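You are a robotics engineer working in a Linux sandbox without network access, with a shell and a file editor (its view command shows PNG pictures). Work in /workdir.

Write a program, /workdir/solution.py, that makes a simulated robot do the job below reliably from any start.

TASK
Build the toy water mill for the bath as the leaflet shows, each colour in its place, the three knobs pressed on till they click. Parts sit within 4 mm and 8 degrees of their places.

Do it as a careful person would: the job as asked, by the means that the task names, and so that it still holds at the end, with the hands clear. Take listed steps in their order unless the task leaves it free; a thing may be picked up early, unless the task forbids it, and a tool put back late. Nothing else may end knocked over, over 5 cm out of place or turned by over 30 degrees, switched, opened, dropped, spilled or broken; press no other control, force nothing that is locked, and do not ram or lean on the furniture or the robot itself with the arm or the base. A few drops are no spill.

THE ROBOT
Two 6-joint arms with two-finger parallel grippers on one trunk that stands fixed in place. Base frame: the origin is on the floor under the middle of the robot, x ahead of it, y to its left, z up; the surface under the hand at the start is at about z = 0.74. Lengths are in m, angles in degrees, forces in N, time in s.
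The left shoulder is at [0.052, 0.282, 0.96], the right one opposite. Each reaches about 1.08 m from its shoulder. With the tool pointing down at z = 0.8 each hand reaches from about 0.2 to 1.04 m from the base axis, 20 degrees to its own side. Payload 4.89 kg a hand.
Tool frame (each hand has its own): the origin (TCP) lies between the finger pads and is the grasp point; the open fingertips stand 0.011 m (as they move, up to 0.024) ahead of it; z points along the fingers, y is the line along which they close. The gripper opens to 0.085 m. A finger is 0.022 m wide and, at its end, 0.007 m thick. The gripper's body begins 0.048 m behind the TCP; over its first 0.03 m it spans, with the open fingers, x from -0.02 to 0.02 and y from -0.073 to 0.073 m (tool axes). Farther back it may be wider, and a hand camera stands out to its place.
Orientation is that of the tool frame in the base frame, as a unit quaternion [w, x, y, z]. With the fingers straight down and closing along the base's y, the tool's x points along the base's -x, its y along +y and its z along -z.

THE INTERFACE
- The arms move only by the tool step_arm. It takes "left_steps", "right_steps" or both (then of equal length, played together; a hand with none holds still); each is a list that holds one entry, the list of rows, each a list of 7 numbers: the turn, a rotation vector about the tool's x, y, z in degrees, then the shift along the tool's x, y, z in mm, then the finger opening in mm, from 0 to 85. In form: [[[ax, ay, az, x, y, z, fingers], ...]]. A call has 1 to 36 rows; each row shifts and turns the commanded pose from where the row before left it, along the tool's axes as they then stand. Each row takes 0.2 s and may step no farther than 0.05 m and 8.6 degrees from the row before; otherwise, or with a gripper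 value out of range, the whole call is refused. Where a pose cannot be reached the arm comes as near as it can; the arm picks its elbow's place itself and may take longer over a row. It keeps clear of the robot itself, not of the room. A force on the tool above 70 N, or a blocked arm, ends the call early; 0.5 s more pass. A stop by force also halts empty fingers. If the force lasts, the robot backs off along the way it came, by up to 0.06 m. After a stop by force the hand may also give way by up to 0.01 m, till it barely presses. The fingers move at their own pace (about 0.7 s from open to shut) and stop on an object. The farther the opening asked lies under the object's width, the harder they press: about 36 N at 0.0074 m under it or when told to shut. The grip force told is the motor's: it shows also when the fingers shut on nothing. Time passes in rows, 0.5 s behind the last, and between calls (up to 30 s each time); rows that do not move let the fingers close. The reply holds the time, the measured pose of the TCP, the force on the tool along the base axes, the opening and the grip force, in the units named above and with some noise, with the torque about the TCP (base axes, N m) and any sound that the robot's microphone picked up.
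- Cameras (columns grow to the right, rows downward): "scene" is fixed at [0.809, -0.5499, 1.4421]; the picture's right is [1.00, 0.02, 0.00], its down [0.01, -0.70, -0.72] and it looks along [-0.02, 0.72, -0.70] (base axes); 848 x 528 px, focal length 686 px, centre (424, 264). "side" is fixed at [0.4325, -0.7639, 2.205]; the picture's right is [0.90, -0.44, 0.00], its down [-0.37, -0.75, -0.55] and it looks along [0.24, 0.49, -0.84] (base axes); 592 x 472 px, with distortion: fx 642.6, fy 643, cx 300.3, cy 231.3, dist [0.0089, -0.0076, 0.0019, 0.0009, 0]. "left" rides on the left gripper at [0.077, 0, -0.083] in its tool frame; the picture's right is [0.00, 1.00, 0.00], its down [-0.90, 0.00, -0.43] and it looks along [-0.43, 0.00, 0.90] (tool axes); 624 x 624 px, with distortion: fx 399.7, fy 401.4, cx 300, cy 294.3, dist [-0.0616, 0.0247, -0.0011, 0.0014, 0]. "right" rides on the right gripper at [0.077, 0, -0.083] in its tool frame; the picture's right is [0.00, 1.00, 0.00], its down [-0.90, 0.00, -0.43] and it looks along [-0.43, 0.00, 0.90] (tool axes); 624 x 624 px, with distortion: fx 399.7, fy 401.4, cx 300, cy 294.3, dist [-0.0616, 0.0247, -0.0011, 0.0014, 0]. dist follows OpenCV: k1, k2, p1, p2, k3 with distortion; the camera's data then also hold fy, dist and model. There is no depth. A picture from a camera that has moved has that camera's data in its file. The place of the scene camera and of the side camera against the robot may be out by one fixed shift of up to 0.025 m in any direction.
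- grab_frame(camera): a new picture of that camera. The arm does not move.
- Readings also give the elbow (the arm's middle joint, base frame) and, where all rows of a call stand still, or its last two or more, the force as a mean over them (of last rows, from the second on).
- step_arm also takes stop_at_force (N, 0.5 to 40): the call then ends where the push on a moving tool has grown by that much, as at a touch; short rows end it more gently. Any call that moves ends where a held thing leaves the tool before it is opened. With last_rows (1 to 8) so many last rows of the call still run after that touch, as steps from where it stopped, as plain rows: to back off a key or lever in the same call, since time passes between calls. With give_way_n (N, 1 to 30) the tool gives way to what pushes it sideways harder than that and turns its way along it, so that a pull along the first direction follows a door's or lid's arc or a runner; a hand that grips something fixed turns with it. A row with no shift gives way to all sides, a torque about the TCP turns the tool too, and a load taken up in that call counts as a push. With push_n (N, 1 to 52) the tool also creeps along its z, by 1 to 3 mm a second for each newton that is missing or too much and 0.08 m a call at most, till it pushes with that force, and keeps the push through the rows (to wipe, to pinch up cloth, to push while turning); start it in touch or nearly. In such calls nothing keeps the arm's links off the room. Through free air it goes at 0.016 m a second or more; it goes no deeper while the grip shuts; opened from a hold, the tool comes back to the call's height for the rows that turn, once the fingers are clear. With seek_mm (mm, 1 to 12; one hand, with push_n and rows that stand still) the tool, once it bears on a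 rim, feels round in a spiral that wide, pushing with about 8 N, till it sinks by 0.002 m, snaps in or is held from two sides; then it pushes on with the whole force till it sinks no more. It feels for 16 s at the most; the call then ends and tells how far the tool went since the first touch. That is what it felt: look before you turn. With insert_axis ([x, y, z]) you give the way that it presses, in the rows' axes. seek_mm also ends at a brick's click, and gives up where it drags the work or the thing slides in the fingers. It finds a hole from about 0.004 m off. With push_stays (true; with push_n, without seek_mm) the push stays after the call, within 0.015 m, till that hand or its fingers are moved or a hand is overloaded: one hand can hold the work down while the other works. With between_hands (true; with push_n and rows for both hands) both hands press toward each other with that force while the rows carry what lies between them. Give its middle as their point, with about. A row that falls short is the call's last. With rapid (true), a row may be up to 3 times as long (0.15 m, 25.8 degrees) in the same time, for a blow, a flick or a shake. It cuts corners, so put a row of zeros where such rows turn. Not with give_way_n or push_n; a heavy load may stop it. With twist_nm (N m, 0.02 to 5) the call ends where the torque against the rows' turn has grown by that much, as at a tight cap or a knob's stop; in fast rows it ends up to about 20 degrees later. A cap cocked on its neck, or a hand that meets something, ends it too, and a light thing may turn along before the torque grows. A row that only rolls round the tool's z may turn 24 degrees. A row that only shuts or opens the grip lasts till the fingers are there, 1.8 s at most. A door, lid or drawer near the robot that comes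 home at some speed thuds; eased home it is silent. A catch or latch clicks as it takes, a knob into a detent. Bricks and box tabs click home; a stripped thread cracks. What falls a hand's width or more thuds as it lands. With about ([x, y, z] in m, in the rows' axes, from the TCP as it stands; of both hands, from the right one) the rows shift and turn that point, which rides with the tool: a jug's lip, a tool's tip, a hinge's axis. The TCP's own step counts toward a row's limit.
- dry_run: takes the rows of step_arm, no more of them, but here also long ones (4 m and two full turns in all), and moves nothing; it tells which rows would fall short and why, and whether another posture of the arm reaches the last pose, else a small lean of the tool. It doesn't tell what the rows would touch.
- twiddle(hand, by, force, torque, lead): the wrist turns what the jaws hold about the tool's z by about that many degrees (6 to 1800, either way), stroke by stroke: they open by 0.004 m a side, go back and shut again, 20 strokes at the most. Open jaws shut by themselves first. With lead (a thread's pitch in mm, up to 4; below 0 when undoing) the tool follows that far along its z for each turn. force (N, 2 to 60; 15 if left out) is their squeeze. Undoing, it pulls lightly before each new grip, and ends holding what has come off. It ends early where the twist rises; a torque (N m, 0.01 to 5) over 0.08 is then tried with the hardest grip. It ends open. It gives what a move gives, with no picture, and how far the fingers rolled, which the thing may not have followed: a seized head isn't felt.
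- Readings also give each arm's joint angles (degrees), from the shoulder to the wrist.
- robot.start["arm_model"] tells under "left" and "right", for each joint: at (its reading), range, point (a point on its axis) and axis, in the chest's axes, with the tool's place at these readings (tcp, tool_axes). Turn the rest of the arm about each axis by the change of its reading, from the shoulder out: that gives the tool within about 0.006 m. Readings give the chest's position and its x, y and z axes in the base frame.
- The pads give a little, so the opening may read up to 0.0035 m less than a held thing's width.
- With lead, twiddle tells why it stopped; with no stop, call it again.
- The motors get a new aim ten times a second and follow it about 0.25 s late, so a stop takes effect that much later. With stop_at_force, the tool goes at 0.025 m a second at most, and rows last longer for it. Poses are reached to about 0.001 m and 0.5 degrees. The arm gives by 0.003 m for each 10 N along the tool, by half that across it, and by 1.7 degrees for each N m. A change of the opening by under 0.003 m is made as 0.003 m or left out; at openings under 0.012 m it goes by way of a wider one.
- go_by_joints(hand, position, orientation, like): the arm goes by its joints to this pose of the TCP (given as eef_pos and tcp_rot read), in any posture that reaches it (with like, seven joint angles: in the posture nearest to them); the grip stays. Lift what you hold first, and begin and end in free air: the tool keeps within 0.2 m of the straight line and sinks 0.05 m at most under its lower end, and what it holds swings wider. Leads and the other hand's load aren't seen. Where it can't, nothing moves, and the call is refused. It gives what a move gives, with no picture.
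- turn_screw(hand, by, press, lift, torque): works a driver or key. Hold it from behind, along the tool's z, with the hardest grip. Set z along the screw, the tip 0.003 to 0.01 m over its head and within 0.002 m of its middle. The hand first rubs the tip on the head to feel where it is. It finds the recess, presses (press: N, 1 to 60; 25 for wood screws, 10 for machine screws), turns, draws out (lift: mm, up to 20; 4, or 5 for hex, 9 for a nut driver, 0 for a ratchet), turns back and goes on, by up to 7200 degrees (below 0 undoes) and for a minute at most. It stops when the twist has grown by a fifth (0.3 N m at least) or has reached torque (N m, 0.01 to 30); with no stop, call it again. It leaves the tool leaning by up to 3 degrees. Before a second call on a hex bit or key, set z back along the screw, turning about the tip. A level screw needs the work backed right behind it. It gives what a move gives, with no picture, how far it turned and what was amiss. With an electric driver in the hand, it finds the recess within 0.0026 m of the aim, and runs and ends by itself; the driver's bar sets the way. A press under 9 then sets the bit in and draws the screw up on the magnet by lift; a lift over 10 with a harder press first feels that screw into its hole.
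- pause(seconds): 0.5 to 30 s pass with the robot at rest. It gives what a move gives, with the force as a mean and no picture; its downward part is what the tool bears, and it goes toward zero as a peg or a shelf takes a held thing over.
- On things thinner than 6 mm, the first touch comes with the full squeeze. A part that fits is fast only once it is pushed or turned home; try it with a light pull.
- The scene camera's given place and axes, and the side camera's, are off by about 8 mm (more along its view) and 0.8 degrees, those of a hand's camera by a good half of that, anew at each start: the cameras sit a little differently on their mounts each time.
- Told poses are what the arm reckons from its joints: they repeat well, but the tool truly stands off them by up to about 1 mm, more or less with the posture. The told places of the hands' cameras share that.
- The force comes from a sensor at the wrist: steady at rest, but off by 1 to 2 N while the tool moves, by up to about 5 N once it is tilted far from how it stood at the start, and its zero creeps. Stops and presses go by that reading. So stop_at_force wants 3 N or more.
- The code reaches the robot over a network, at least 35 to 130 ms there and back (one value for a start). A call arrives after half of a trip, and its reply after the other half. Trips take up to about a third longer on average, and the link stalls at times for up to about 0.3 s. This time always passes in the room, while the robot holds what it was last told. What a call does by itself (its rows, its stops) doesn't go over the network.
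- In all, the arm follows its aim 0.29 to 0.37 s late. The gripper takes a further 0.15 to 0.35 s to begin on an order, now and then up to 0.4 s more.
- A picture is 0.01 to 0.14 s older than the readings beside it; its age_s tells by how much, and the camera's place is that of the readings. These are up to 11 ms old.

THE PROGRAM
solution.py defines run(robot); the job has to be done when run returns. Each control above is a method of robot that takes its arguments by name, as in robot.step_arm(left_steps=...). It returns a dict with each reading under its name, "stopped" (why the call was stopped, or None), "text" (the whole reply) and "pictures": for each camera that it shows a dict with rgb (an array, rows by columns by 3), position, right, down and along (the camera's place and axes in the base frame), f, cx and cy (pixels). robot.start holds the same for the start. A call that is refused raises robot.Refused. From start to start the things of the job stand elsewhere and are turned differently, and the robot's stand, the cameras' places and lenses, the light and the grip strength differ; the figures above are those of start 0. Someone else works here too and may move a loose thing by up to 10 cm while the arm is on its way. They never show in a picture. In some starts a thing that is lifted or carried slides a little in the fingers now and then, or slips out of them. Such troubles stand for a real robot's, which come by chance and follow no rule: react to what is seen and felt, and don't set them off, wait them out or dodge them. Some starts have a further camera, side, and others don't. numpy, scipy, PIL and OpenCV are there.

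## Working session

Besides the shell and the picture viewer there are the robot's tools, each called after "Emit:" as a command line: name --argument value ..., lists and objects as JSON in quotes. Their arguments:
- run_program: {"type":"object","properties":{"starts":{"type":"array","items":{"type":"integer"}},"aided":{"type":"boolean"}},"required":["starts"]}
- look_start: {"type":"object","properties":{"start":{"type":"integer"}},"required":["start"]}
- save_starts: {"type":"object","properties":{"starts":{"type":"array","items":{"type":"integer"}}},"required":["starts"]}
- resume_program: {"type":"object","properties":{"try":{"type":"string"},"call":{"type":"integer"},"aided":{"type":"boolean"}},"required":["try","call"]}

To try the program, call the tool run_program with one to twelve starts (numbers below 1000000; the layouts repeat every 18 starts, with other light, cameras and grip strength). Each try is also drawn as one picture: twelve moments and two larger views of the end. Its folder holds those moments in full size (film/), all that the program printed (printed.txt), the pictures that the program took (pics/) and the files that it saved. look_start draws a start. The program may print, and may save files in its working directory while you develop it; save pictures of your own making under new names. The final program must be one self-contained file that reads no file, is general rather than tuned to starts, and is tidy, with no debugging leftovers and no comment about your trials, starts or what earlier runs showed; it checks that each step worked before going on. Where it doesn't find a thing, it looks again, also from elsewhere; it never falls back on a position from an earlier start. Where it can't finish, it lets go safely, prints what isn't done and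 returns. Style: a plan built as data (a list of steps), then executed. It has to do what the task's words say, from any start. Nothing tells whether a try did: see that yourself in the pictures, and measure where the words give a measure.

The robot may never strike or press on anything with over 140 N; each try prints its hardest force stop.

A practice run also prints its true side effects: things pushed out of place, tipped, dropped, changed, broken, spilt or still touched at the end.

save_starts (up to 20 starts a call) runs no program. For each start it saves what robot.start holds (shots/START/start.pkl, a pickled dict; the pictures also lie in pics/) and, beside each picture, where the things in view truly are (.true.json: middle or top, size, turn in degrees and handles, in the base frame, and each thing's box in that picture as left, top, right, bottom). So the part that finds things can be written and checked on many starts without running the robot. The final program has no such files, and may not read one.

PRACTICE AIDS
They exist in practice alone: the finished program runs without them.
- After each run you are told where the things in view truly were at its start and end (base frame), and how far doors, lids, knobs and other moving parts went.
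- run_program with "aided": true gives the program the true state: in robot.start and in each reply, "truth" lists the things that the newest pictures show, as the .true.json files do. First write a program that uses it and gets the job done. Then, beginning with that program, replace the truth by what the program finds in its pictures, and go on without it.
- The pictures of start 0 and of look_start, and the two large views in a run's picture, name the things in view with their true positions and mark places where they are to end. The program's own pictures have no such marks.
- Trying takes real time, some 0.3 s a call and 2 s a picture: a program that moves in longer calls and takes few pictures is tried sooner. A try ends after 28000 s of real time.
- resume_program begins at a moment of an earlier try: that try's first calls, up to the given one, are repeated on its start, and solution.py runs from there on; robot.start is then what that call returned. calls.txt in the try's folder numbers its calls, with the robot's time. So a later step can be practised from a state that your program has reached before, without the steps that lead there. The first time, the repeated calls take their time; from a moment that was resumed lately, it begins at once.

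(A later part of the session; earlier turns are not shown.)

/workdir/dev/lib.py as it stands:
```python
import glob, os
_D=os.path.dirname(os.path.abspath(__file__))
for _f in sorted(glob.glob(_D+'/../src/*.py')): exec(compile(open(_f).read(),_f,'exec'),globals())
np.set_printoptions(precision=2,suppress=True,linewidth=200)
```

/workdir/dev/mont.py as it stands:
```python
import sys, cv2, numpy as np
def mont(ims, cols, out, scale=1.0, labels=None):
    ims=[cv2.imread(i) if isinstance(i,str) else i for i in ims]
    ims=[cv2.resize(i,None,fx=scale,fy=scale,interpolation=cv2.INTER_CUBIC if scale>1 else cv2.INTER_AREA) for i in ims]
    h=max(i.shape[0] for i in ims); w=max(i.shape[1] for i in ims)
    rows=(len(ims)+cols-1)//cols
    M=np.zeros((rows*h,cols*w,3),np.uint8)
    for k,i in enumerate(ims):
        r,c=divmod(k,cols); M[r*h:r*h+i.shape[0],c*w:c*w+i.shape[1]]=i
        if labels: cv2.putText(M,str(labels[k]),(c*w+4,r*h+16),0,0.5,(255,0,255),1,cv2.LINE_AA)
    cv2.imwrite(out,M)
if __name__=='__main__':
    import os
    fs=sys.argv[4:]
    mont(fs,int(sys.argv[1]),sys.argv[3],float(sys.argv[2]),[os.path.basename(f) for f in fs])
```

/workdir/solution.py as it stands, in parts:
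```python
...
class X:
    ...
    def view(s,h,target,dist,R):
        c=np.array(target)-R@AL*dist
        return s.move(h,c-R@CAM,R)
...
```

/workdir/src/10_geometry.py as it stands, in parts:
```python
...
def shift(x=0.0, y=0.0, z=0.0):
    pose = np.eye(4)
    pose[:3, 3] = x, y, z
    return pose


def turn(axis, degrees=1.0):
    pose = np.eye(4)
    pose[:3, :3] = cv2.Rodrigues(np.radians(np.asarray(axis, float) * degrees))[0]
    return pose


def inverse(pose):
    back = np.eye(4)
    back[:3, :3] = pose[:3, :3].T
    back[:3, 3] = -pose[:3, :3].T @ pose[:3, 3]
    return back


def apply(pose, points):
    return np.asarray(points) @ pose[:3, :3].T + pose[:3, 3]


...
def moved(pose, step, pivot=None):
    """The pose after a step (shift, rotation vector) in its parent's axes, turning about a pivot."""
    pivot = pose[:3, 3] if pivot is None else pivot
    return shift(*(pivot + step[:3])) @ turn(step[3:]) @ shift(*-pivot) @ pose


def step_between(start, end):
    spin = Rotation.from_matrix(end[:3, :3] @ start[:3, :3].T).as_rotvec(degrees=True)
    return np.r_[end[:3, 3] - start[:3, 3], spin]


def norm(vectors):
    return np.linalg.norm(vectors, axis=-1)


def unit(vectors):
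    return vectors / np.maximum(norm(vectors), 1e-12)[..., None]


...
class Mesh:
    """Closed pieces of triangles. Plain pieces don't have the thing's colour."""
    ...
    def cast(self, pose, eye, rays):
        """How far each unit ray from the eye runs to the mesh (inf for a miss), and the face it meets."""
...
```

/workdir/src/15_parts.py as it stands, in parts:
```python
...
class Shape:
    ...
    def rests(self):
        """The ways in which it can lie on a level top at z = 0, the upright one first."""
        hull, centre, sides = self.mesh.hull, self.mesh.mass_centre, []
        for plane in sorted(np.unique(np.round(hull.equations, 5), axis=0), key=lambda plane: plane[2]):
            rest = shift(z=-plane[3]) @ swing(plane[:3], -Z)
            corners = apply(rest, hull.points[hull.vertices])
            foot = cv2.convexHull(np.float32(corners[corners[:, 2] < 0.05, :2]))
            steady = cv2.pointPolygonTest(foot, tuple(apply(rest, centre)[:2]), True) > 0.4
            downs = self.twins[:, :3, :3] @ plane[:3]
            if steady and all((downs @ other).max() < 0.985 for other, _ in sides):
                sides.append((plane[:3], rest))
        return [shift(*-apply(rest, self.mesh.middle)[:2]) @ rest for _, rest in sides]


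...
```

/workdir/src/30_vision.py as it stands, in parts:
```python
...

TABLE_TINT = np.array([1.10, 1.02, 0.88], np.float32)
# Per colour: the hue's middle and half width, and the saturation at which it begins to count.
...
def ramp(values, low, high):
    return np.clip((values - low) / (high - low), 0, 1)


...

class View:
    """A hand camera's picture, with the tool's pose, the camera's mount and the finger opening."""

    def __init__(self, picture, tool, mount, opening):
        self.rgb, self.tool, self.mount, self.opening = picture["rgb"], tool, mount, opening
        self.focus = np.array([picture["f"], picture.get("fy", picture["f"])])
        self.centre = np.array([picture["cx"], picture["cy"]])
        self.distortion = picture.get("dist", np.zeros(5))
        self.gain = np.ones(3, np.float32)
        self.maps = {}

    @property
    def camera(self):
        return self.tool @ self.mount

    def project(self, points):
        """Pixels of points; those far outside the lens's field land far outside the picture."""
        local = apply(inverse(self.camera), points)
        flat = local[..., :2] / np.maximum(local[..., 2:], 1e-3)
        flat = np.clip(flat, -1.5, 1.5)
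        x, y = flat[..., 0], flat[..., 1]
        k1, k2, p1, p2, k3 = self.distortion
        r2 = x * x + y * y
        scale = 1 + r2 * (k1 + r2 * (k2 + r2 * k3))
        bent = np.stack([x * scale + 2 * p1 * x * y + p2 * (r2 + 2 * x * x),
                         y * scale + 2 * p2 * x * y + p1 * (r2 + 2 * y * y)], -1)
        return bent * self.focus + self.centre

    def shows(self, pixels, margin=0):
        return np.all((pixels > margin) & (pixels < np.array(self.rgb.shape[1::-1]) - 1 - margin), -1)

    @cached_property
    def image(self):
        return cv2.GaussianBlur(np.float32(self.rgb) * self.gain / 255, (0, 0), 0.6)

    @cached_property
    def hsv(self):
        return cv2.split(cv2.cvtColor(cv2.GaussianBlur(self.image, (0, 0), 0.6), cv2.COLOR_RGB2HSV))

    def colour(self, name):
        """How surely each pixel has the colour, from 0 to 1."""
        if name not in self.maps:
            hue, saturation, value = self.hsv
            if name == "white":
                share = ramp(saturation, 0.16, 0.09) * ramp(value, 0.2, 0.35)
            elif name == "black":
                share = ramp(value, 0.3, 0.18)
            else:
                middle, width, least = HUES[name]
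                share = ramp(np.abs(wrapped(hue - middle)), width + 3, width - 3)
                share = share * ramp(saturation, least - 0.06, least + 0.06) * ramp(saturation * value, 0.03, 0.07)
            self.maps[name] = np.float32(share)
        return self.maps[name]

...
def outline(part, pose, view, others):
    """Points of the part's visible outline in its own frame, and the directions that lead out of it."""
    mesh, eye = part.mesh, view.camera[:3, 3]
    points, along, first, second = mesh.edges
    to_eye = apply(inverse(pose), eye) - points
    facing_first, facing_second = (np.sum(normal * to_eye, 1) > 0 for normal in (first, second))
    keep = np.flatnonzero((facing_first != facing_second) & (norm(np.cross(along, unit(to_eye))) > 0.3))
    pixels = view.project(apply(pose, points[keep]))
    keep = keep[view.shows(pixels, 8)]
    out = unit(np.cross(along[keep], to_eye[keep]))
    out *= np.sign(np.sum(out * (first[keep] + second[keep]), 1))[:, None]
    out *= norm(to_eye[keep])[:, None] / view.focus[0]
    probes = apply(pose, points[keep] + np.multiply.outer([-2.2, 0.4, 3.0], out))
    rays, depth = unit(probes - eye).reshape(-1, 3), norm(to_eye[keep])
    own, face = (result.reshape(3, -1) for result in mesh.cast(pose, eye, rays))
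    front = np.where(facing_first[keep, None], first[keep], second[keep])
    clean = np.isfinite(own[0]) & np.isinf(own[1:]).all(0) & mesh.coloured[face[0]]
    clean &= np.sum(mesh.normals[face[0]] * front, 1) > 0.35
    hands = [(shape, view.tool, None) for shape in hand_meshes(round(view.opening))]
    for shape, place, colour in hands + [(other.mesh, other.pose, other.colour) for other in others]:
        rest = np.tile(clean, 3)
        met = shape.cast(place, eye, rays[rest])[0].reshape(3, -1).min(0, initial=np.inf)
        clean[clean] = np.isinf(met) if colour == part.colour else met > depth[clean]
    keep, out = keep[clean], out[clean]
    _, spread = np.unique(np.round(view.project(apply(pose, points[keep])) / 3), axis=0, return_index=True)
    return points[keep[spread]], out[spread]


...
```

```bash
cd /workdir; python3 - <<'E'
p='src/15_parts.py'
s=open(p).read()
s=s.replace('''            steady = cv2.pointPolygonTest(foot, tuple(apply(rest, centre)[:2]), True) > 0.4
''','''            *over, height = apply(rest, centre)
            steady = cv2.pointPolygonTest(foot, over, True) > 0.08 * height
''')
open(p,'w').write(s)
E
cat > src/20_hand.py <<'E'


# ---------------------------------------------------------------------------------------------
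# The hand, in its tool frame.
# ---------------------------------------------------------------------------------------------

DOWN = turn(Y, 180)
NOMINAL_MOUNT = shift(76.9, 0, -83) @ turn(Y, -25.51) @ turn(Z, 90)
PAD_LENGTH, PAD_HALF_WIDTH, PAD_THICKNESS = 37.5, 11.0, 7.5
PALM, BODY = ((-11, -18, -70), (11, 18, -47)), ((-24, -40, -100), (24, 40, -58))
REAR = [((-62, -45, -175), (42, 45, -78)), ((20, -22, -120), (100, 22, -64)), ((-45, -45, -200), (45, 45, -175))]
# Edges that the hand's camera sees against the table: two ends, and the direction that leads outward.
# A finger's edges are measured from the middle of its pad's tip.
FINGER_EDGES = [((-11, 0, -35), (-11, 0, -7), -Y), ((-7, 0.13, 0), (5, 0.13, 0), -Y),
                ((9.12, 1, -1.2), (9.12, 5, -1.2), X), ((7, 13.3, -12), (7, 13.3, -30), Y)]
PALM_EDGES = [((8.53, 9, -48), (8.53, 14.5, -48), X), ((7.5, 6.5, -48), (4.8, 1.5, -48), X - Y / 2)]


def tip_reach(opening):
    """How far the fingertips stand ahead of the TCP: they swing on links as they close."""
    return np.sqrt(57.5 ** 2 - (opening / 2 - 5.7) ** 2) - 33.0


def finger_boxes(opening):
    """One finger (the one at +y) as boxes: pad, its holder, and the links."""
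    inner, tip = opening / 2, tip_reach(opening)
    return [((-PAD_HALF_WIDTH, inner, tip - PAD_LENGTH), (PAD_HALF_WIDTH, inner + PAD_THICKNESS, tip)),
            ((-8, inner + 7, tip - 40), (8, inner + 14, tip - 8)),
            ((-20, inner + 1, tip - 58), (20, inner + 15, tip - 37)),
            ((-14, inner + 7, tip - 58), (14, inner + 32, tip - 40)),
            ((-20, 6 + inner * 0.3, -85), (20, 54 + inner * 0.45, tip - 56))]


def mirrored(low, high):
    return (low[0], -high[1], low[2]), (high[0], -low[1], high[2])


@lru_cache(maxsize=None)
def hand_meshes(opening):
    """What of the hand can hide things from its camera."""
    pad, *links = finger_boxes(opening)
    finger = [pad] + [(np.subtract(low, 1), np.add(high, 1)) for low, high in links]
    return [Mesh([box(*corners) for corners in finger]), Mesh([box(*mirrored(*corners)) for corners in finger]),
            Mesh([box(*PALM), box(*BODY)])]


@lru_cache(maxsize=None)
def hand_points(opening):
    """Points on the hand that can meet something from above, densest at the fingertips."""
    pad, holder, *links = finger_boxes(opening)
    fingers = [(pad, 4), (holder, 7)] + [(link, 10) for link in links]
    boxes = fingers + [(mirrored(*corners), spacing) for corners, spacing in fingers]
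    boxes += [(PALM, 7), (BODY, 12)] + [(corners, 18) for corners in REAR]
    points = []
    for (low, high), spacing in boxes:
        axes = [np.linspace(a, b, int(np.ceil((b - a) / spacing)) + 1) for a, b in zip(low, high)]
        grid = np.stack(np.meshgrid(*axes), -1).reshape(-1, 3)
        points.append(grid[np.isclose(grid[:, 2], high[2]) | np.isclose(grid[:, 0], low[0])
                           | np.isclose(grid[:, 0], high[0])])
    return np.vstack(points)


def hand_edges(opening):
    """Points on the edges of the hand that its camera sees, and the directions that lead outward."""
    tip = np.array([0, opening / 2, tip_reach(opening)])
    lines = [(np.linspace(a, b, 12) + tip, out) for a, b, out in FINGER_EDGES]
    lines += [(np.linspace(a, b, 12), out) for a, b, out in PALM_EDGES if opening > 35]
    points, out = np.vstack([line for line, _ in lines]), np.repeat([out for _, out in lines], 12, axis=0)
    along = np.repeat([line[-1] - line[0] for line, _ in lines], 12, axis=0)
    across = unit(np.cross(along, points - NOMINAL_MOUNT[:3, 3]))
    across *= np.sign(np.sum(across * out, 1))[:, None]
    return np.vstack([points, points * [1, -1, 1]]), np.vstack([across, across * [1, -1, 1]])
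E
cat > src/50_arm.py <<'E'


# ---------------------------------------------------------------------------------------------
# An arm: its reach and its moves.
# ---------------------------------------------------------------------------------------------

class Chain:
    """An arm's kinematics, for many postures at once."""
    JOINTS = [0, 1, 3, 4, 5, 6]
    ELBOW, PITCH, ROLL = 2, 4, 5

    def __init__(self, start, side):
        model = start["arm_model"][side]
        chest = np.eye(4)
        chest[:3, :3], chest[:3, 3] = np.transpose(start["chest axes"]), 1000 * np.array(start["chest position"])
        self.angles, self.ranges, points, axes = (np.array(model[key], float)[self.JOINTS]
                                                  for key in ("at", "range", "point", "axis"))
        self.points, self.axes = apply(chest, 1000 * points), unit(axes @ chest[:3, :3].T)
        self.tcp = apply(chest, 1000 * np.array(model["tcp"]))
        self.tool_axes = chest[:3, :3] @ np.transpose(model["tool_axes"])

    def forward(self, angles):
        """The TCP, the tool's axes, and each joint's point and axis."""
        spin, offset = np.tile(np.eye(3), (len(angles), 1, 1)), np.zeros((len(angles), 3))
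        points, axes = [], []
        for point, axis, change in zip(self.points, self.axes, np.radians(angles - self.angles).T):
            points.append(spin @ point + offset)
            axes.append(spin @ axis)
            cross = np.cross(np.eye(3), axis)
            sine, cosine = np.sin(change)[:, None, None], np.cos(change)[:, None, None]
            spin = spin @ (np.eye(3) + sine * cross + (1 - cosine) * (cross @ cross))
            offset = points[-1] - spin @ point
        return spin @ self.tcp + offset, spin @ self.tool_axes, np.stack(points, 1), np.stack(axes, 1)

    def solve(self, poses):
        """The joint angles for tool poses, and which poses are in easy reach."""
        lever = 300.0
        angles, active = np.tile(self.angles, (len(poses), 1)), np.arange(len(poses))
        for _ in range(22):
            tcp, tool_axes, points, axes = self.forward(angles[active])
            twist = Rotation.from_matrix(poses[active, :3, :3] @ tool_axes.transpose(0, 2, 1)).as_rotvec()
            error = np.c_[poses[active, :3, 3] - tcp, lever * twist]
            rates = np.concatenate([np.cross(axes, tcp[:, None] - points), lever * axes], -1)
            change = np.linalg.solve(rates @ rates.transpose(0, 2, 1) + 50 * np.eye(6), rates @ error[..., None])
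            angles[active] += np.clip(np.degrees(change[..., 0]), -25, 25)
            angles[:, self.ELBOW] = np.maximum(angles[:, self.ELBOW], 8)
            active = active[norm(error) > 0.5]
            if not len(active):
                break
        easy = np.all((angles > self.ranges[:, 0] + 12) & (angles < self.ranges[:, 1] - 8), 1)
        easy &= np.abs(angles[:, self.PITCH] - 90) < 62
        easy[active] = False
        return angles, easy

    def wrist(self, angles):
        """Points along the middle of the wrist and the forearm."""
        points = self.forward(angles)[2]
        elbow, forearm_end, wrist, flange = (points[:, k] for k in range(2, 6))
        return np.stack([(elbow + forearm_end) / 2, forearm_end, wrist, flange + (flange - wrist) * 0], 1)


def path(start, waypoints, stride):
    """Poses at most a stride apart along straight legs; the wrist never winds round its far side."""
    poses = []
    for end in waypoints:
        step = step_between(start, end)
        count = int(np.ceil(max(norm(step[:3]) / stride, norm(step[3:]) / 7, 1e-6)))
        first, last = (step_between(DOWN, pose) for pose in (start, end))
        count = max(count, int(np.ceil(norm(last[3:] - first[3:]) / 7)))
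        poses += [moved(DOWN, first + (last - first) * k / count) for k in range(1, count + 1)]
        start = end
    return np.array(poses)


class Arm:
    """One arm with its hand and camera. The aim is the pose last commanded."""

    def __init__(self, robot, side):
        self.robot, self.side, self.chain = robot, side, Chain(robot.start, side)
        self.mount, self.gain = NOMINAL_MOUNT, np.ones(3, np.float32)
        self.read(robot.start)
        self.aim, self.opening = self.pose, 85.0

    def read(self, reply):
        w, *vector = reply[f"{self.side}_tcp_rot"]
        self.pose = shift(*1000 * np.array(reply[f"{self.side}_eef_pos"]))
        self.pose[:3, :3] = Rotation.from_quat([*vector, w]).as_matrix()
        self.width = 1000 * reply[f"{self.side}_grip_width"]
        self.force = np.array(reply[f"{self.side}_wrist_force"])
        self.stopped, self.text = reply["stopped"], reply["text"]

    def move(self, waypoints, stride=35.0, opening=None, **options):
        """Goes through the waypoints and tells whether it came to their end."""
        self.opening = self.opening if opening is None else float(np.clip(opening, 0, 85))
        poses = path(self.aim, waypoints, stride)
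        for first in range(0, len(poses), 33):
            leg = [self.aim, *poses[first:first + 33]]
            rows = [self.row(inverse(before) @ after) for before, after in zip(leg, leg[1:])]
            rows += [self.row(np.eye(4))] * 2 * (first + 33 >= len(poses))
            self.read(self.robot.step_arm(**{f"{self.side}_steps": [rows]}, **options))
            self.aim = leg[-1]
            miss = step_between(self.aim, self.pose)
            if self.stopped or norm(miss[:3]) > 25 or norm(miss[3:]) > 5:
                self.aim = nearest_on(leg, self.pose)
                return False
        return True

    def row(self, step):
        step = step_between(np.eye(4), step)
        return [*step[3:].tolist(), *step[:3].tolist(), self.opening]

    def grip(self, opening):
        self.opening = float(np.clip(opening, 0, 85))
        self.read(self.robot.step_arm(**{f"{self.side}_steps": [[self.row(np.eye(4))]]}))

    def trust_readings(self):
        """In free air the tool stands where it was sent, so a marked difference is the aim's fault."""
        miss = step_between(self.aim, self.pose)
        self.aim = moved(self.aim, miss * (np.abs(miss) > [1.2, 1.2, 0.8, 0.8, 0.8, 0.8]))

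    def look(self):
        picture = self.robot.grab_frame(camera=self.side)["pictures"][self.side]
        axes = np.transpose([picture["right"], picture["down"], picture["along"]])
        tool = self.pose.copy()
        tool[:3, :3] = Rotation.from_matrix(axes @ NOMINAL_MOUNT[:3, :3].T).as_matrix()
        return View(picture, tool, self, self.width)


def nearest_on(poses, pose):
    """The pose on a path that lies nearest to the given one."""
    fine = path(poses[0], poses, 0.25)
    turns_off = norm((fine[:, :3, :3] - pose[:3, :3]).reshape(-1, 9))
    return fine[np.argmin(norm(fine[:, :3, 3] - pose[:3, 3]) + 30 * turns_off)]
E
python3 - <<'E'
p='/workdir/src/30_vision.py'
s=open(p).read()
old=s[s.index('class View:'):s.index('    def project(self')]
new='''class View:
    """A hand camera's picture, with the tool's pose and the finger opening at that time."""

    def __init__(self, picture, tool, arm, opening):
        self.rgb, self.tool, self.arm, self.opening = picture["rgb"], tool, arm, opening
        self.focus = np.array([picture["f"], picture.get("fy", picture["f"])])
        self.centre = np.array([picture["cx"], picture["cy"]])
        self.distortion = np.array(picture.get("dist", np.zeros(5)))
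        self.lens = np.array([[self.focus[0], 0, self.centre[0]], [0, self.focus[1], self.centre[1]], [0, 0, 1]])
        self.maps = {}

    @property
    def camera(self):
        return self.tool @ self.arm.mount

    def rays(self):
        """The directions of a coarse grid of pixels, row by row."""
        rows, columns = np.mgrid[1.5:self.rgb.shape[0]:4, 1.5:self.rgb.shape[1]:4]
        flat = cv2.undistortPoints(np.c_[columns.ravel(), rows.ravel()][:, None], self.lens, self.distortion)
        return unit(np.c_[flat[:, 0], np.ones(len(flat))]) @ self.camera[:3, :3].T

    def cover(self, bodies):
        """The pixels that the (mesh, pose) pairs fill, with a small margin."""
        rays, (height, width) = self.rays(), self.rgb.shape[:2]
        met = np.zeros(len(rays), np.uint8)
        for mesh, pose in bodies:
            met |= np.isfinite(mesh.cast(pose, self.camera[:3, 3], rays)[0])
        coarse = met.reshape(-1, (width + 2) // 4)
        return cv2.dilate(cv2.resize(coarse, (width, height), interpolation=cv2.INTER_NEAREST), np.ones((7, 7))) > 0

    @property
    def hand(self):
        return [(mesh, self.tool) for mesh in hand_meshes(round(self.opening))]

'''
s=s.replace(old,new)
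s=s.replace('np.float32(self.rgb) * self.gain / 255','np.float32(self.rgb) * self.arm.gain / 255')
s=s.replace('''            elif name == "black":
                share = ramp(value, 0.3, 0.18)''','''            elif name == "dark":
                share = ramp(value, 0.52, 0.42)''')
s=s.replace('''    hands = [(shape, view.tool, None) for shape in hand_meshes(round(view.opening))]
''','''    hands = [(shape, place, None) for shape, place in view.hand]
''')
s=s.replace('TABLE_TINT = np.array([1.10, 1.02, 0.88], np.float32)','TABLE_TINT = np.array([0.75, 0.70, 0.61], np.float32)')
open(p,'w').write(s)
E
cat > dev/build.py <<'E'
"""python3 dev/build.py [harness.py]: joins src/*.py (and a harness) into solution.py"""
import glob, sys, os
os.chdir('/workdir')
s=''.join(open(f).read() for f in sorted(glob.glob('src/*.py')))
for f in sys.argv[1:]: s+='\n\n'+open(f).read()
compile(s,'solution.py','exec'); open('solution.py','w').write(s); print(s.count('\n'),'lines')
E
cat > dev/h_survey.py <<'E'
import pickle,time
def stance(x,y,z,yaw,lean): return shift(x,y,z)@turn(Z,yaw)@turn(Y,-lean)@DOWN
def run(robot):
    out=[]; t0=time.time()
    S={'left':[((710,170,990,0,0),85),((810,190,1020,-25,22),45),((810,390,1020,25,22),85),((700,430,990,0,0),45)],
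       'right':[((700,-130,990,0,0),85),((810,-150,1020,-15,22),45),((800,-30,1020,30,22),85)]}
    park={'left':(520,500,1040,0,0),'right':(520,-480,1040,0,0)}
    for side in S:
        arm=Arm(robot,side)
        for p,w in S[side]:
            ok=arm.move([stance(*p)],opening=w)
            t=time.time(); r=robot.grab_frame(camera=side); t=time.time()-t
            out.append(dict(side=side,pic=r['pictures'][side],pose=arm.pose,aim=arm.aim,width=arm.width,ok=ok,t=t,truth=r.get('truth')))
        arm.move([stance(*park[side])],opening=85)
    pickle.dump(out,open('log.pkl','wb')); print('%.1f'%(time.time()-t0),all(o['ok'] for o in out))
E
python3 dev/build.py dev/h_survey.py; cd dev; python3 - <<'E'
from lib import *
import pickle,time
st=pickle.load(open('../shots/0/start.pkl','rb'))
def stance(x,y,z,yaw,lean): return shift(x,y,z)@turn(Z,yaw)@turn(Y,-lean)@DOWN
S={'left':[((710,170,990,0,0),85),((810,190,1020,-25,22),45),((810,390,1020,25,22),85),((700,430,990,0,0),45),((520,500,1040,0,0),0)],
       'right':[((700,-130,990,0,0),85),((810,-150,1020,-15,22),45),((800,-30,1020,30,22),85),((520,-480,1040,0,0),0)]}
for s in S:
    c=Chain(st,s); print(c.solve(np.array([stance(*p) for p,w in S[s]])))
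c=Chain(st,'left')
P=np.array([stance(900,150,z,a,l) for z in (780,900) for a in range(-180,180,15) for l in range(-45,46,2)]); t=time.time(); q,ok=c.solve(P); print(len(P),ok.mean(),time.time()-t)
print(len(hand_points(30)), c.forward(c.angles[None]))
E
```

```text
799 lines
(array([[  9.95,  28.78,  76.06, 104.85,  90.  ,   9.96],
       [  4.9 ,  30.32,  77.19, 128.29,  82.6 , -18.73],
       [ -5.66,  27.22,  82.02, 130.11,  97.12,  18.03],
       [-12.97,  21.26,  87.18, 108.45,  90.  , -12.96],
       [-26.52,  -4.21, 109.26, 105.06,  90.  , -26.52]]), array([ True,  True,  True,  True,  True]))
(array([[ 13.37,  29.64,  74.76, 104.4 ,  90.  ,  13.37],
       [ 13.23,  34.23,  70.65, 124.47, 100.21,  26.45],
       [ 17.17,  37.57,  65.59, 124.66,  85.23, -11.93],
       [-24.22,  -4.62, 109.66, 105.03,  90.  , -24.22]]), array([ True,  True,  True,  True]))
2208 0.5969202898550725 0.11027956008911133
1011 (array([[ 545.6,  257.3, 1007.7]]), array([[[-1., -0.,  0.],
        [-0.,  1.,  0.],
        [-0.,  0., -1.]]]), array([[[  59.9,  420.1,  960.1],
        [  51.8,  282.3,  960.1],
        [  85.6,  411.6, 1384.3],
        [ 453.1,  389.9, 1249.7],
        [ 445.6,  263.1, 1249.7],
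        [ 545.5,  257.3, 1149.8]]]), array([[[ 0.  ,  0.  , -1.  ],
        [ 0.06,  1.  ,  0.  ],
        [ 0.06,  1.  ,  0.  ],
        [-0.06, -1.  ,  0.  ],
        [ 1.  , -0.06,  0.  ],
        [-0.  ,  0.  ,  1.  ]]]))
```

Emit:
run_program --starts '[1,2,3,4,5,6]' --aided true

```text
start 1: the program ran to its end; ended at 23 s after 16 calls; force stops 0; side effects: none; picture: runs/006_start1/film.png
truly, at the start (base frame, m): water mill base middle [0.884, 0.16, 0.768], turned -89.0 degrees; orange mill pillar middle [0.873, 0.326, 0.789], turned -97.0 degrees; green mill pillar middle [0.935, -0.021, 0.786], turned -117.0 degrees; orange mill pillar middle [0.99, 0.356, 0.789], turned -73.0 degrees; green mill pillar middle [0.83, -0.038, 0.786], turned -103.0 degrees; purple mill pillar middle [0.888, 0.442, 0.794], turned -60.0 degrees; red paddle wheel middle [0.786, 0.461, 0.766], turned -85.0 degrees; yellow paddle wheel middle [0.653, 0.339, 0.766], turned -100.0 degrees; pink paddle wheel middle [0.917, -0.095, 0.766], turned -108.0 degrees; long mill bridge middle [0.665, 0.158, 0.765], turned -83.0 degrees; short mill bridge middle [0.681, -0.072, 0.744], turned -105.0 degrees; mill spinner middle [0.767, -0.03, 0.747], turned -91.0 degrees; small mill funnel middle [0.824, -0.15, 0.758], turned -73.0 degrees; large mill funnel middle [0.787, 0.352, 0.762], turned -70.0 degrees; mill sieve middle [0.652, 0.439, 0.753], turned -56.0 degrees; toy buoy middle [0.787, 0.053, 0.763], turned -96.0 degrees
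truly, at the end (base frame, m): water mill base middle [0.884, 0.16, 0.768], turned -89.0 degrees; orange mill pillar middle [0.873, 0.326, 0.789], turned -97.0 degrees; green mill pillar middle [0.935, -0.021, 0.786], turned -117.0 degrees; orange mill pillar middle [0.99, 0.356, 0.789], turned -73.0 degrees; green mill pillar middle [0.83, -0.038, 0.786], turned -103.0 degrees; purple mill pillar middle [0.888, 0.442, 0.794], turned -60.0 degrees; red paddle wheel middle [0.786, 0.461, 0.766], turned -85.0 degrees; yellow paddle wheel middle [0.653, 0.339, 0.766], turned -100.0 degrees; pink paddle wheel middle [0.917, -0.095, 0.766], turned -108.0 degrees; long mill bridge middle [0.665, 0.158, 0.765], turned -83.0 degrees; short mill bridge middle [0.681, -0.072, 0.744], turned -105.0 degrees; mill spinner middle [0.767, -0.03, 0.747], turned -91.0 degrees; small mill funnel middle [0.824, -0.15, 0.758], turned -73.0 degrees; large mill funnel middle [0.787, 0.352, 0.762], turned -70.0 degrees; mill sieve middle [0.652, 0.439, 0.753], turned -56.0 degrees; toy buoy middle [0.787, 0.053, 0.763], turned -96.0 degrees
21.6 True

start 2: the program ran to its end; ended at 25 s after 16 calls; force stops 0; side effects: none; picture: runs/006_start2/film.png
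truly, at the start (base frame, m): water mill base middle [0.87, 0.15, 0.768], turned -90.0 degrees; orange mill pillar middle [0.84, 0.347, 0.789], turned -82.0 degrees; green mill pillar middle [0.921, -0.025, 0.786], turned -100.0 degrees; orange mill pillar middle [0.896, 0.36, 0.789], turned -98.0 degrees; green mill pillar middle [0.873, -0.052, 0.786], turned -108.0 degrees; purple mill pillar middle [0.906, 0.418, 0.794], turned -102.0 degrees; red paddle wheel middle [0.922, 0.489, 0.766], turned -116.0 degrees; yellow paddle wheel middle [0.667, 0.323, 0.766], turned -102.0 degrees; pink paddle wheel middle [0.906, -0.16, 0.766], turned -90.0 degrees; long mill bridge middle [0.66, 0.133, 0.765], turned -100.0 degrees; short mill bridge middle [0.744, -0.162, 0.744], turned -83.0 degrees; mill spinner middle [0.773, -0.029, 0.747], turned -97.0 degrees; small mill funnel middle [0.824, -0.12, 0.758], turned -107.0 degrees; large mill funnel middle [0.771, 0.342, 0.762], turned -72.0 degrees; mill sieve middle [0.711, 0.473, 0.753], turned -52.0 degrees; toy buoy middle [0.761, 0.044, 0.763], turned -122.0 degrees
truly, at the end (base frame, m): water mill base middle [0.87, 0.15, 0.768], turned -90.0 degrees; orange mill pillar middle [0.84, 0.347, 0.789], turned -82.0 degrees; green mill pillar middle [0.921, -0.025, 0.786], turned -100.0 degrees; orange mill pillar middle [0.896, 0.36, 0.789], turned -98.0 degrees; green mill pillar middle [0.873, -0.052, 0.786], turned -108.0 degrees; purple mill pillar middle [0.906, 0.418, 0.794], turned -102.0 degrees; red paddle wheel middle [0.922, 0.489, 0.766], turned -116.0 degrees; yellow paddle wheel middle [0.667, 0.323, 0.766], turned -102.0 degrees; pink paddle wheel middle [0.906, -0.16, 0.766], turned -90.0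 degrees; long mill bridge middle [0.66, 0.133, 0.765], turned -100.0 degrees; short mill bridge middle [0.744, -0.162, 0.744], turned -83.0 degrees; mill spinner middle [0.773, -0.029, 0.747], turned -97.0 degrees; small mill funnel middle [0.824, -0.12, 0.758], turned -107.0 degrees; large mill funnel middle [0.771, 0.342, 0.762], turned -72.0 degrees; mill sieve middle [0.711, 0.473, 0.753], turned -52.0 degrees; toy buoy middle [0.761, 0.044, 0.763], turned -122.0 degrees
22.1 True

start 3: the program ran to its end; ended at 24 s after 16 calls; force stops 0; side effects: none; picture: runs/006_start3/film.png
truly, at the start (base frame, m): water mill base middle [0.894, 0.134, 0.768], turned -91.0 degrees; orange mill pillar middle [0.837, 0.352, 0.789], turned -87.0 degrees; green mill pillar middle [0.928, -0.047, 0.786], turned -98.0 degrees; orange mill pillar middle [0.901, 0.303, 0.789], turned -92.0 degrees; green mill pillar middle [0.875, -0.054, 0.786], turned -88.0 degrees; purple mill pillar middle [0.965, 0.375, 0.794], turned -89.0 degrees; red paddle wheel middle [0.873, 0.455, 0.766], turned -110.0 degrees; yellow paddle wheel middle [0.657, 0.324, 0.766], turned -76.0 degrees; pink paddle wheel middle [0.985, -0.144, 0.766], turned -90.0 degrees; long mill bridge middle [0.669, 0.141, 0.765], turned -76.0 degrees; short mill bridge middle [0.677, -0.127, 0.744], turned -102.0 degrees; mill spinner middle [0.815, -0.052, 0.747], turned -90.0 degrees; small mill funnel middle [0.785, -0.131, 0.758], turned -113.0 degrees; large mill funnel middle [0.776, 0.305, 0.762], turned -76.0 degrees; mill sieve middle [0.788, 0.456, 0.753], turned -111.0 degrees; toy buoy middle [0.766, 0.023, 0.763], turned -84.0 degrees
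truly, at the end (base frame, m): water mill base middle [0.894, 0.134, 0.768], turned -91.0 degrees; orange mill pillar middle [0.837, 0.352, 0.789], turned -87.0 degrees; green mill pillar middle [0.928, -0.047, 0.786], turned -98.0 degrees; orange mill pillar middle [0.901, 0.303, 0.789], turned -92.0 degrees; green mill pillar middle [0.875, -0.054, 0.786], turned -88.0 degrees; purple mill pillar middle [0.965, 0.375, 0.794], turned -89.0 degrees; red paddle wheel middle [0.873, 0.455, 0.766], turned -110.0 degrees; yellow paddle wheel middle [0.657, 0.324, 0.766], turned -76.0 degrees; pink paddle wheel middle [0.985, -0.144, 0.766], turned -90.0 degrees; long mill bridge middle [0.669, 0.141, 0.765], turned -76.0 degrees; short mill bridge middle [0.677, -0.127, 0.744], turned -102.0 degrees; mill spinner middle [0.815, -0.052, 0.747], turned -90.0 degrees; small mill funnel middle [0.785, -0.131, 0.758], turned -113.0 degrees; large mill funnel middle [0.776, 0.305, 0.762], turned -76.0 degrees; mill sieve middle [0.788, 0.456, 0.753], turned -111.0 degrees; toy buoy middle [0.766, 0.023, 0.763], turned -84.0 degrees
23.0 True

start 4: the program ran to its end; ended at 23 s after 16 calls; force stops 0; side effects: none; picture: runs/006_start4/film.png
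truly, at the start (base frame, m): water mill base middle [0.874, 0.141, 0.768], turned -90.0 degrees; orange mill pillar middle [0.871, 0.336, 0.789], turned -73.0 degrees; green mill pillar middle [0.988, -0.043, 0.786], turned -68.0 degrees; orange mill pillar middle [0.926, 0.331, 0.789], turned -75.0 degrees; green mill pillar middle [0.864, -0.051, 0.786], turned -128.0 degrees; purple mill pillar middle [0.912, 0.386, 0.794], turned -105.0 degrees; red paddle wheel middle [0.81, 0.471, 0.766], turned -114.0 degrees; yellow paddle wheel middle [0.685, 0.321, 0.766], turned -87.0 degrees; pink paddle wheel middle [0.967, -0.16, 0.766], turned -98.0 degrees; long mill bridge middle [0.665, 0.13, 0.765], turned -96.0 degrees; short mill bridge middle [0.672, -0.125, 0.744], turned -97.0 degrees; mill spinner middle [0.779, -0.045, 0.747], turned -74.0 degrees; small mill funnel middle [0.796, -0.143, 0.758], turned -102.0 degrees; large mill funnel middle [0.786, 0.332, 0.762], turned -91.0 degrees; mill sieve middle [0.667, 0.46, 0.753], turned -76.0 degrees; toy buoy middle [0.767, 0.032, 0.763], turned -109.0 degrees
truly, at the end (base frame, m): water mill base middle [0.874, 0.141, 0.768], turned -90.0 degrees; orange mill pillar middle [0.871, 0.336, 0.789], turned -73.0 degrees; green mill pillar middle [0.988, -0.043, 0.786], turned -68.0 degrees; orange mill pillar middle [0.926, 0.331, 0.789], turned -75.0 degrees; green mill pillar middle [0.864, -0.051, 0.786], turned -128.0 degrees; purple mill pillar middle [0.912, 0.386, 0.794], turned -105.0 degrees; red paddle wheel middle [0.81, 0.471, 0.766], turned -114.0 degrees; yellow paddle wheel middle [0.685, 0.321, 0.766], turned -87.0 degrees; pink paddle wheel middle [0.967, -0.16, 0.766], turned -98.0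 degrees; long mill bridge middle [0.665, 0.13, 0.765], turned -96.0 degrees; short mill bridge middle [0.672, -0.125, 0.744], turned -97.0 degrees; mill spinner middle [0.779, -0.045, 0.747], turned -74.0 degrees; small mill funnel middle [0.796, -0.143, 0.758], turned -102.0 degrees; large mill funnel middle [0.786, 0.332, 0.762], turned -91.0 degrees; mill sieve middle [0.667, 0.46, 0.753], turned -76.0 degrees; toy buoy middle [0.767, 0.032, 0.763], turned -109.0 degrees
23.2 True

start 5: the program ran to its end; ended at 23 s after 16 calls; force stops 0; side effects: none; picture: runs/006_start5/film.png
truly, at the start (base frame, m): water mill base middle [0.908, 0.146, 0.768], turned -81.0 degrees; orange mill pillar middle [0.855, 0.343, 0.789], turned -129.0 degrees; green mill pillar middle [0.941, -0.062, 0.786], turned -78.0 degrees; orange mill pillar middle [0.988, 0.33, 0.789], turned -123.0 degrees; green mill pillar middle [0.831, -0.054, 0.786], turned -95.0 degrees; purple mill pillar middle [0.985, 0.418, 0.794], turned -122.0 degrees; red paddle wheel middle [0.893, 0.479, 0.766], turned -89.0 degrees; yellow paddle wheel middle [0.694, 0.32, 0.766], turned -76.0 degrees; pink paddle wheel middle [0.928, -0.168, 0.766], turned -95.0 degrees; long mill bridge middle [0.685, 0.146, 0.765], turned -91.0 degrees; short mill bridge middle [0.694, -0.105, 0.744], turned -102.0 degrees; mill spinner middle [0.775, -0.035, 0.747], turned -90.0 degrees; small mill funnel middle [0.842, -0.136, 0.758], turned -91.0 degrees; large mill funnel middle [0.779, 0.361, 0.762], turned -79.0 degrees; mill sieve middle [0.641, 0.434, 0.753], turned -97.0 degrees; toy buoy middle [0.744, 0.037, 0.763], turned -91.0 degrees
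truly, at the end (base frame, m): water mill base middle [0.908, 0.146, 0.768], turned -81.0 degrees; orange mill pillar middle [0.855, 0.343, 0.789], turned -129.0 degrees; green mill pillar middle [0.941, -0.062, 0.786], turned -78.0 degrees; orange mill pillar middle [0.988, 0.33, 0.789], turned -123.0 degrees; green mill pillar middle [0.831, -0.054, 0.786], turned -95.0 degrees; purple mill pillar middle [0.985, 0.418, 0.794], turned -122.0 degrees; red paddle wheel middle [0.893, 0.479, 0.766], turned -89.0 degrees; yellow paddle wheel middle [0.694, 0.32, 0.766], turned -76.0 degrees; pink paddle wheel middle [0.928, -0.168, 0.766], turned -95.0 degrees; long mill bridge middle [0.685, 0.146, 0.765], turned -91.0 degrees; short mill bridge middle [0.694, -0.105, 0.744], turned -102.0 degrees; mill spinner middle [0.775, -0.035, 0.747], turned -90.0 degrees; small mill funnel middle [0.842, -0.136, 0.758], turned -91.0 degrees; large mill funnel middle [0.779, 0.361, 0.762], turned -79.0 degrees; mill sieve middle [0.641, 0.434, 0.753], turned -97.0 degrees; toy buoy middle [0.744, 0.037, 0.763], turned -91.0 degrees
23.6 True

start 6: the program ran to its end; ended at 22 s after 16 calls; force stops 0; side effects: none; picture: runs/006_start6/film.png
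truly, at the start (base frame, m): water mill base middle [0.86, 0.144, 0.768], turned -89.0 degrees; orange mill pillar middle [0.881, 0.341, 0.789], turned -93.0 degrees; green mill pillar middle [0.996, -0.042, 0.786], turned -112.0 degrees; orange mill pillar middle [1.016, 0.32, 0.789], turned -107.0 degrees; green mill pillar middle [0.908, -0.066, 0.786], turned -63.0 degrees; purple mill pillar middle [0.903, 0.405, 0.794], turned -95.0 degrees; red paddle wheel middle [0.924, 0.477, 0.766], turned -106.0 degrees; yellow paddle wheel middle [0.695, 0.345, 0.766], turned -88.0 degrees; pink paddle wheel middle [0.937, -0.136, 0.766], turned -66.0 degrees; long mill bridge middle [0.691, 0.165, 0.765], turned -95.0 degrees; short mill bridge middle [0.663, -0.051, 0.744], turned -101.0 degrees; mill spinner middle [0.758, -0.051, 0.747], turned -82.0 degrees; small mill funnel middle [0.799, -0.142, 0.758], turned -121.0 degrees; large mill funnel middle [0.79, 0.377, 0.762], turned -91.0 degrees; mill sieve middle [0.698, 0.45, 0.753], turned -68.0 degrees; toy buoy middle [0.858, -0.039, 0.763], turned -88.0 degrees
truly, at the end (base frame, m): water mill base middle [0.86, 0.144, 0.768], turned -89.0 degrees; orange mill pillar middle [0.881, 0.341, 0.789], turned -93.0 degrees; green mill pillar middle [0.996, -0.042, 0.786], turned -112.0 degrees; orange mill pillar middle [1.016, 0.32, 0.789], turned -107.0 degrees; green mill pillar middle [0.908, -0.066, 0.786], turned -63.0 degrees; purple mill pillar middle [0.903, 0.405, 0.794], turned -95.0 degrees; red paddle wheel middle [0.924, 0.477, 0.766], turned -106.0 degrees; yellow paddle wheel middle [0.695, 0.345, 0.766], turned -88.0 degrees; pink paddle wheel middle [0.937, -0.136, 0.766], turned -66.0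 degrees; long mill bridge middle [0.691, 0.165, 0.765], turned -95.0 degrees; short mill bridge middle [0.663, -0.051, 0.744], turned -101.0 degrees; mill spinner middle [0.758, -0.051, 0.747], turned -82.0 degrees; small mill funnel middle [0.799, -0.142, 0.758], turned -121.0 degrees; large mill funnel middle [0.79, 0.377, 0.762], turned -91.0 degrees; mill sieve middle [0.698, 0.45, 0.753], turned -68.0 degrees; toy buoy middle [0.858, -0.039, 0.763], turned -88.0 degrees
22.3 True
```

```bash
cd /workdir; python3 dev/mont.py 4 0.62 view/a.png $(ls runs/006_start1/pics/0{02,04,06,08}_left.png runs/006_start1/pics/*_right.png | grep -v 000_) runs/006_start1/pics/000_left.png; ls runs/006_start1/pics
```

```text
000_left.json
000_left.png
000_right.json
000_right.png
000_scene.json
000_scene.png
000_side.json
000_side.png
002_left.json
002_left.png
004_left.json
004_left.png
007_left.json
007_left.png
009_left.json
009_left.png
013_right.json
013_right.png
015_right.json
015_right.png
017_right.json
017_right.pngls: cannot access 'runs/006_start1/pics/006_left.png': No such file or directory
ls: cannot access 'runs/006_start1/pics/008_left.png': No such file or directory
```

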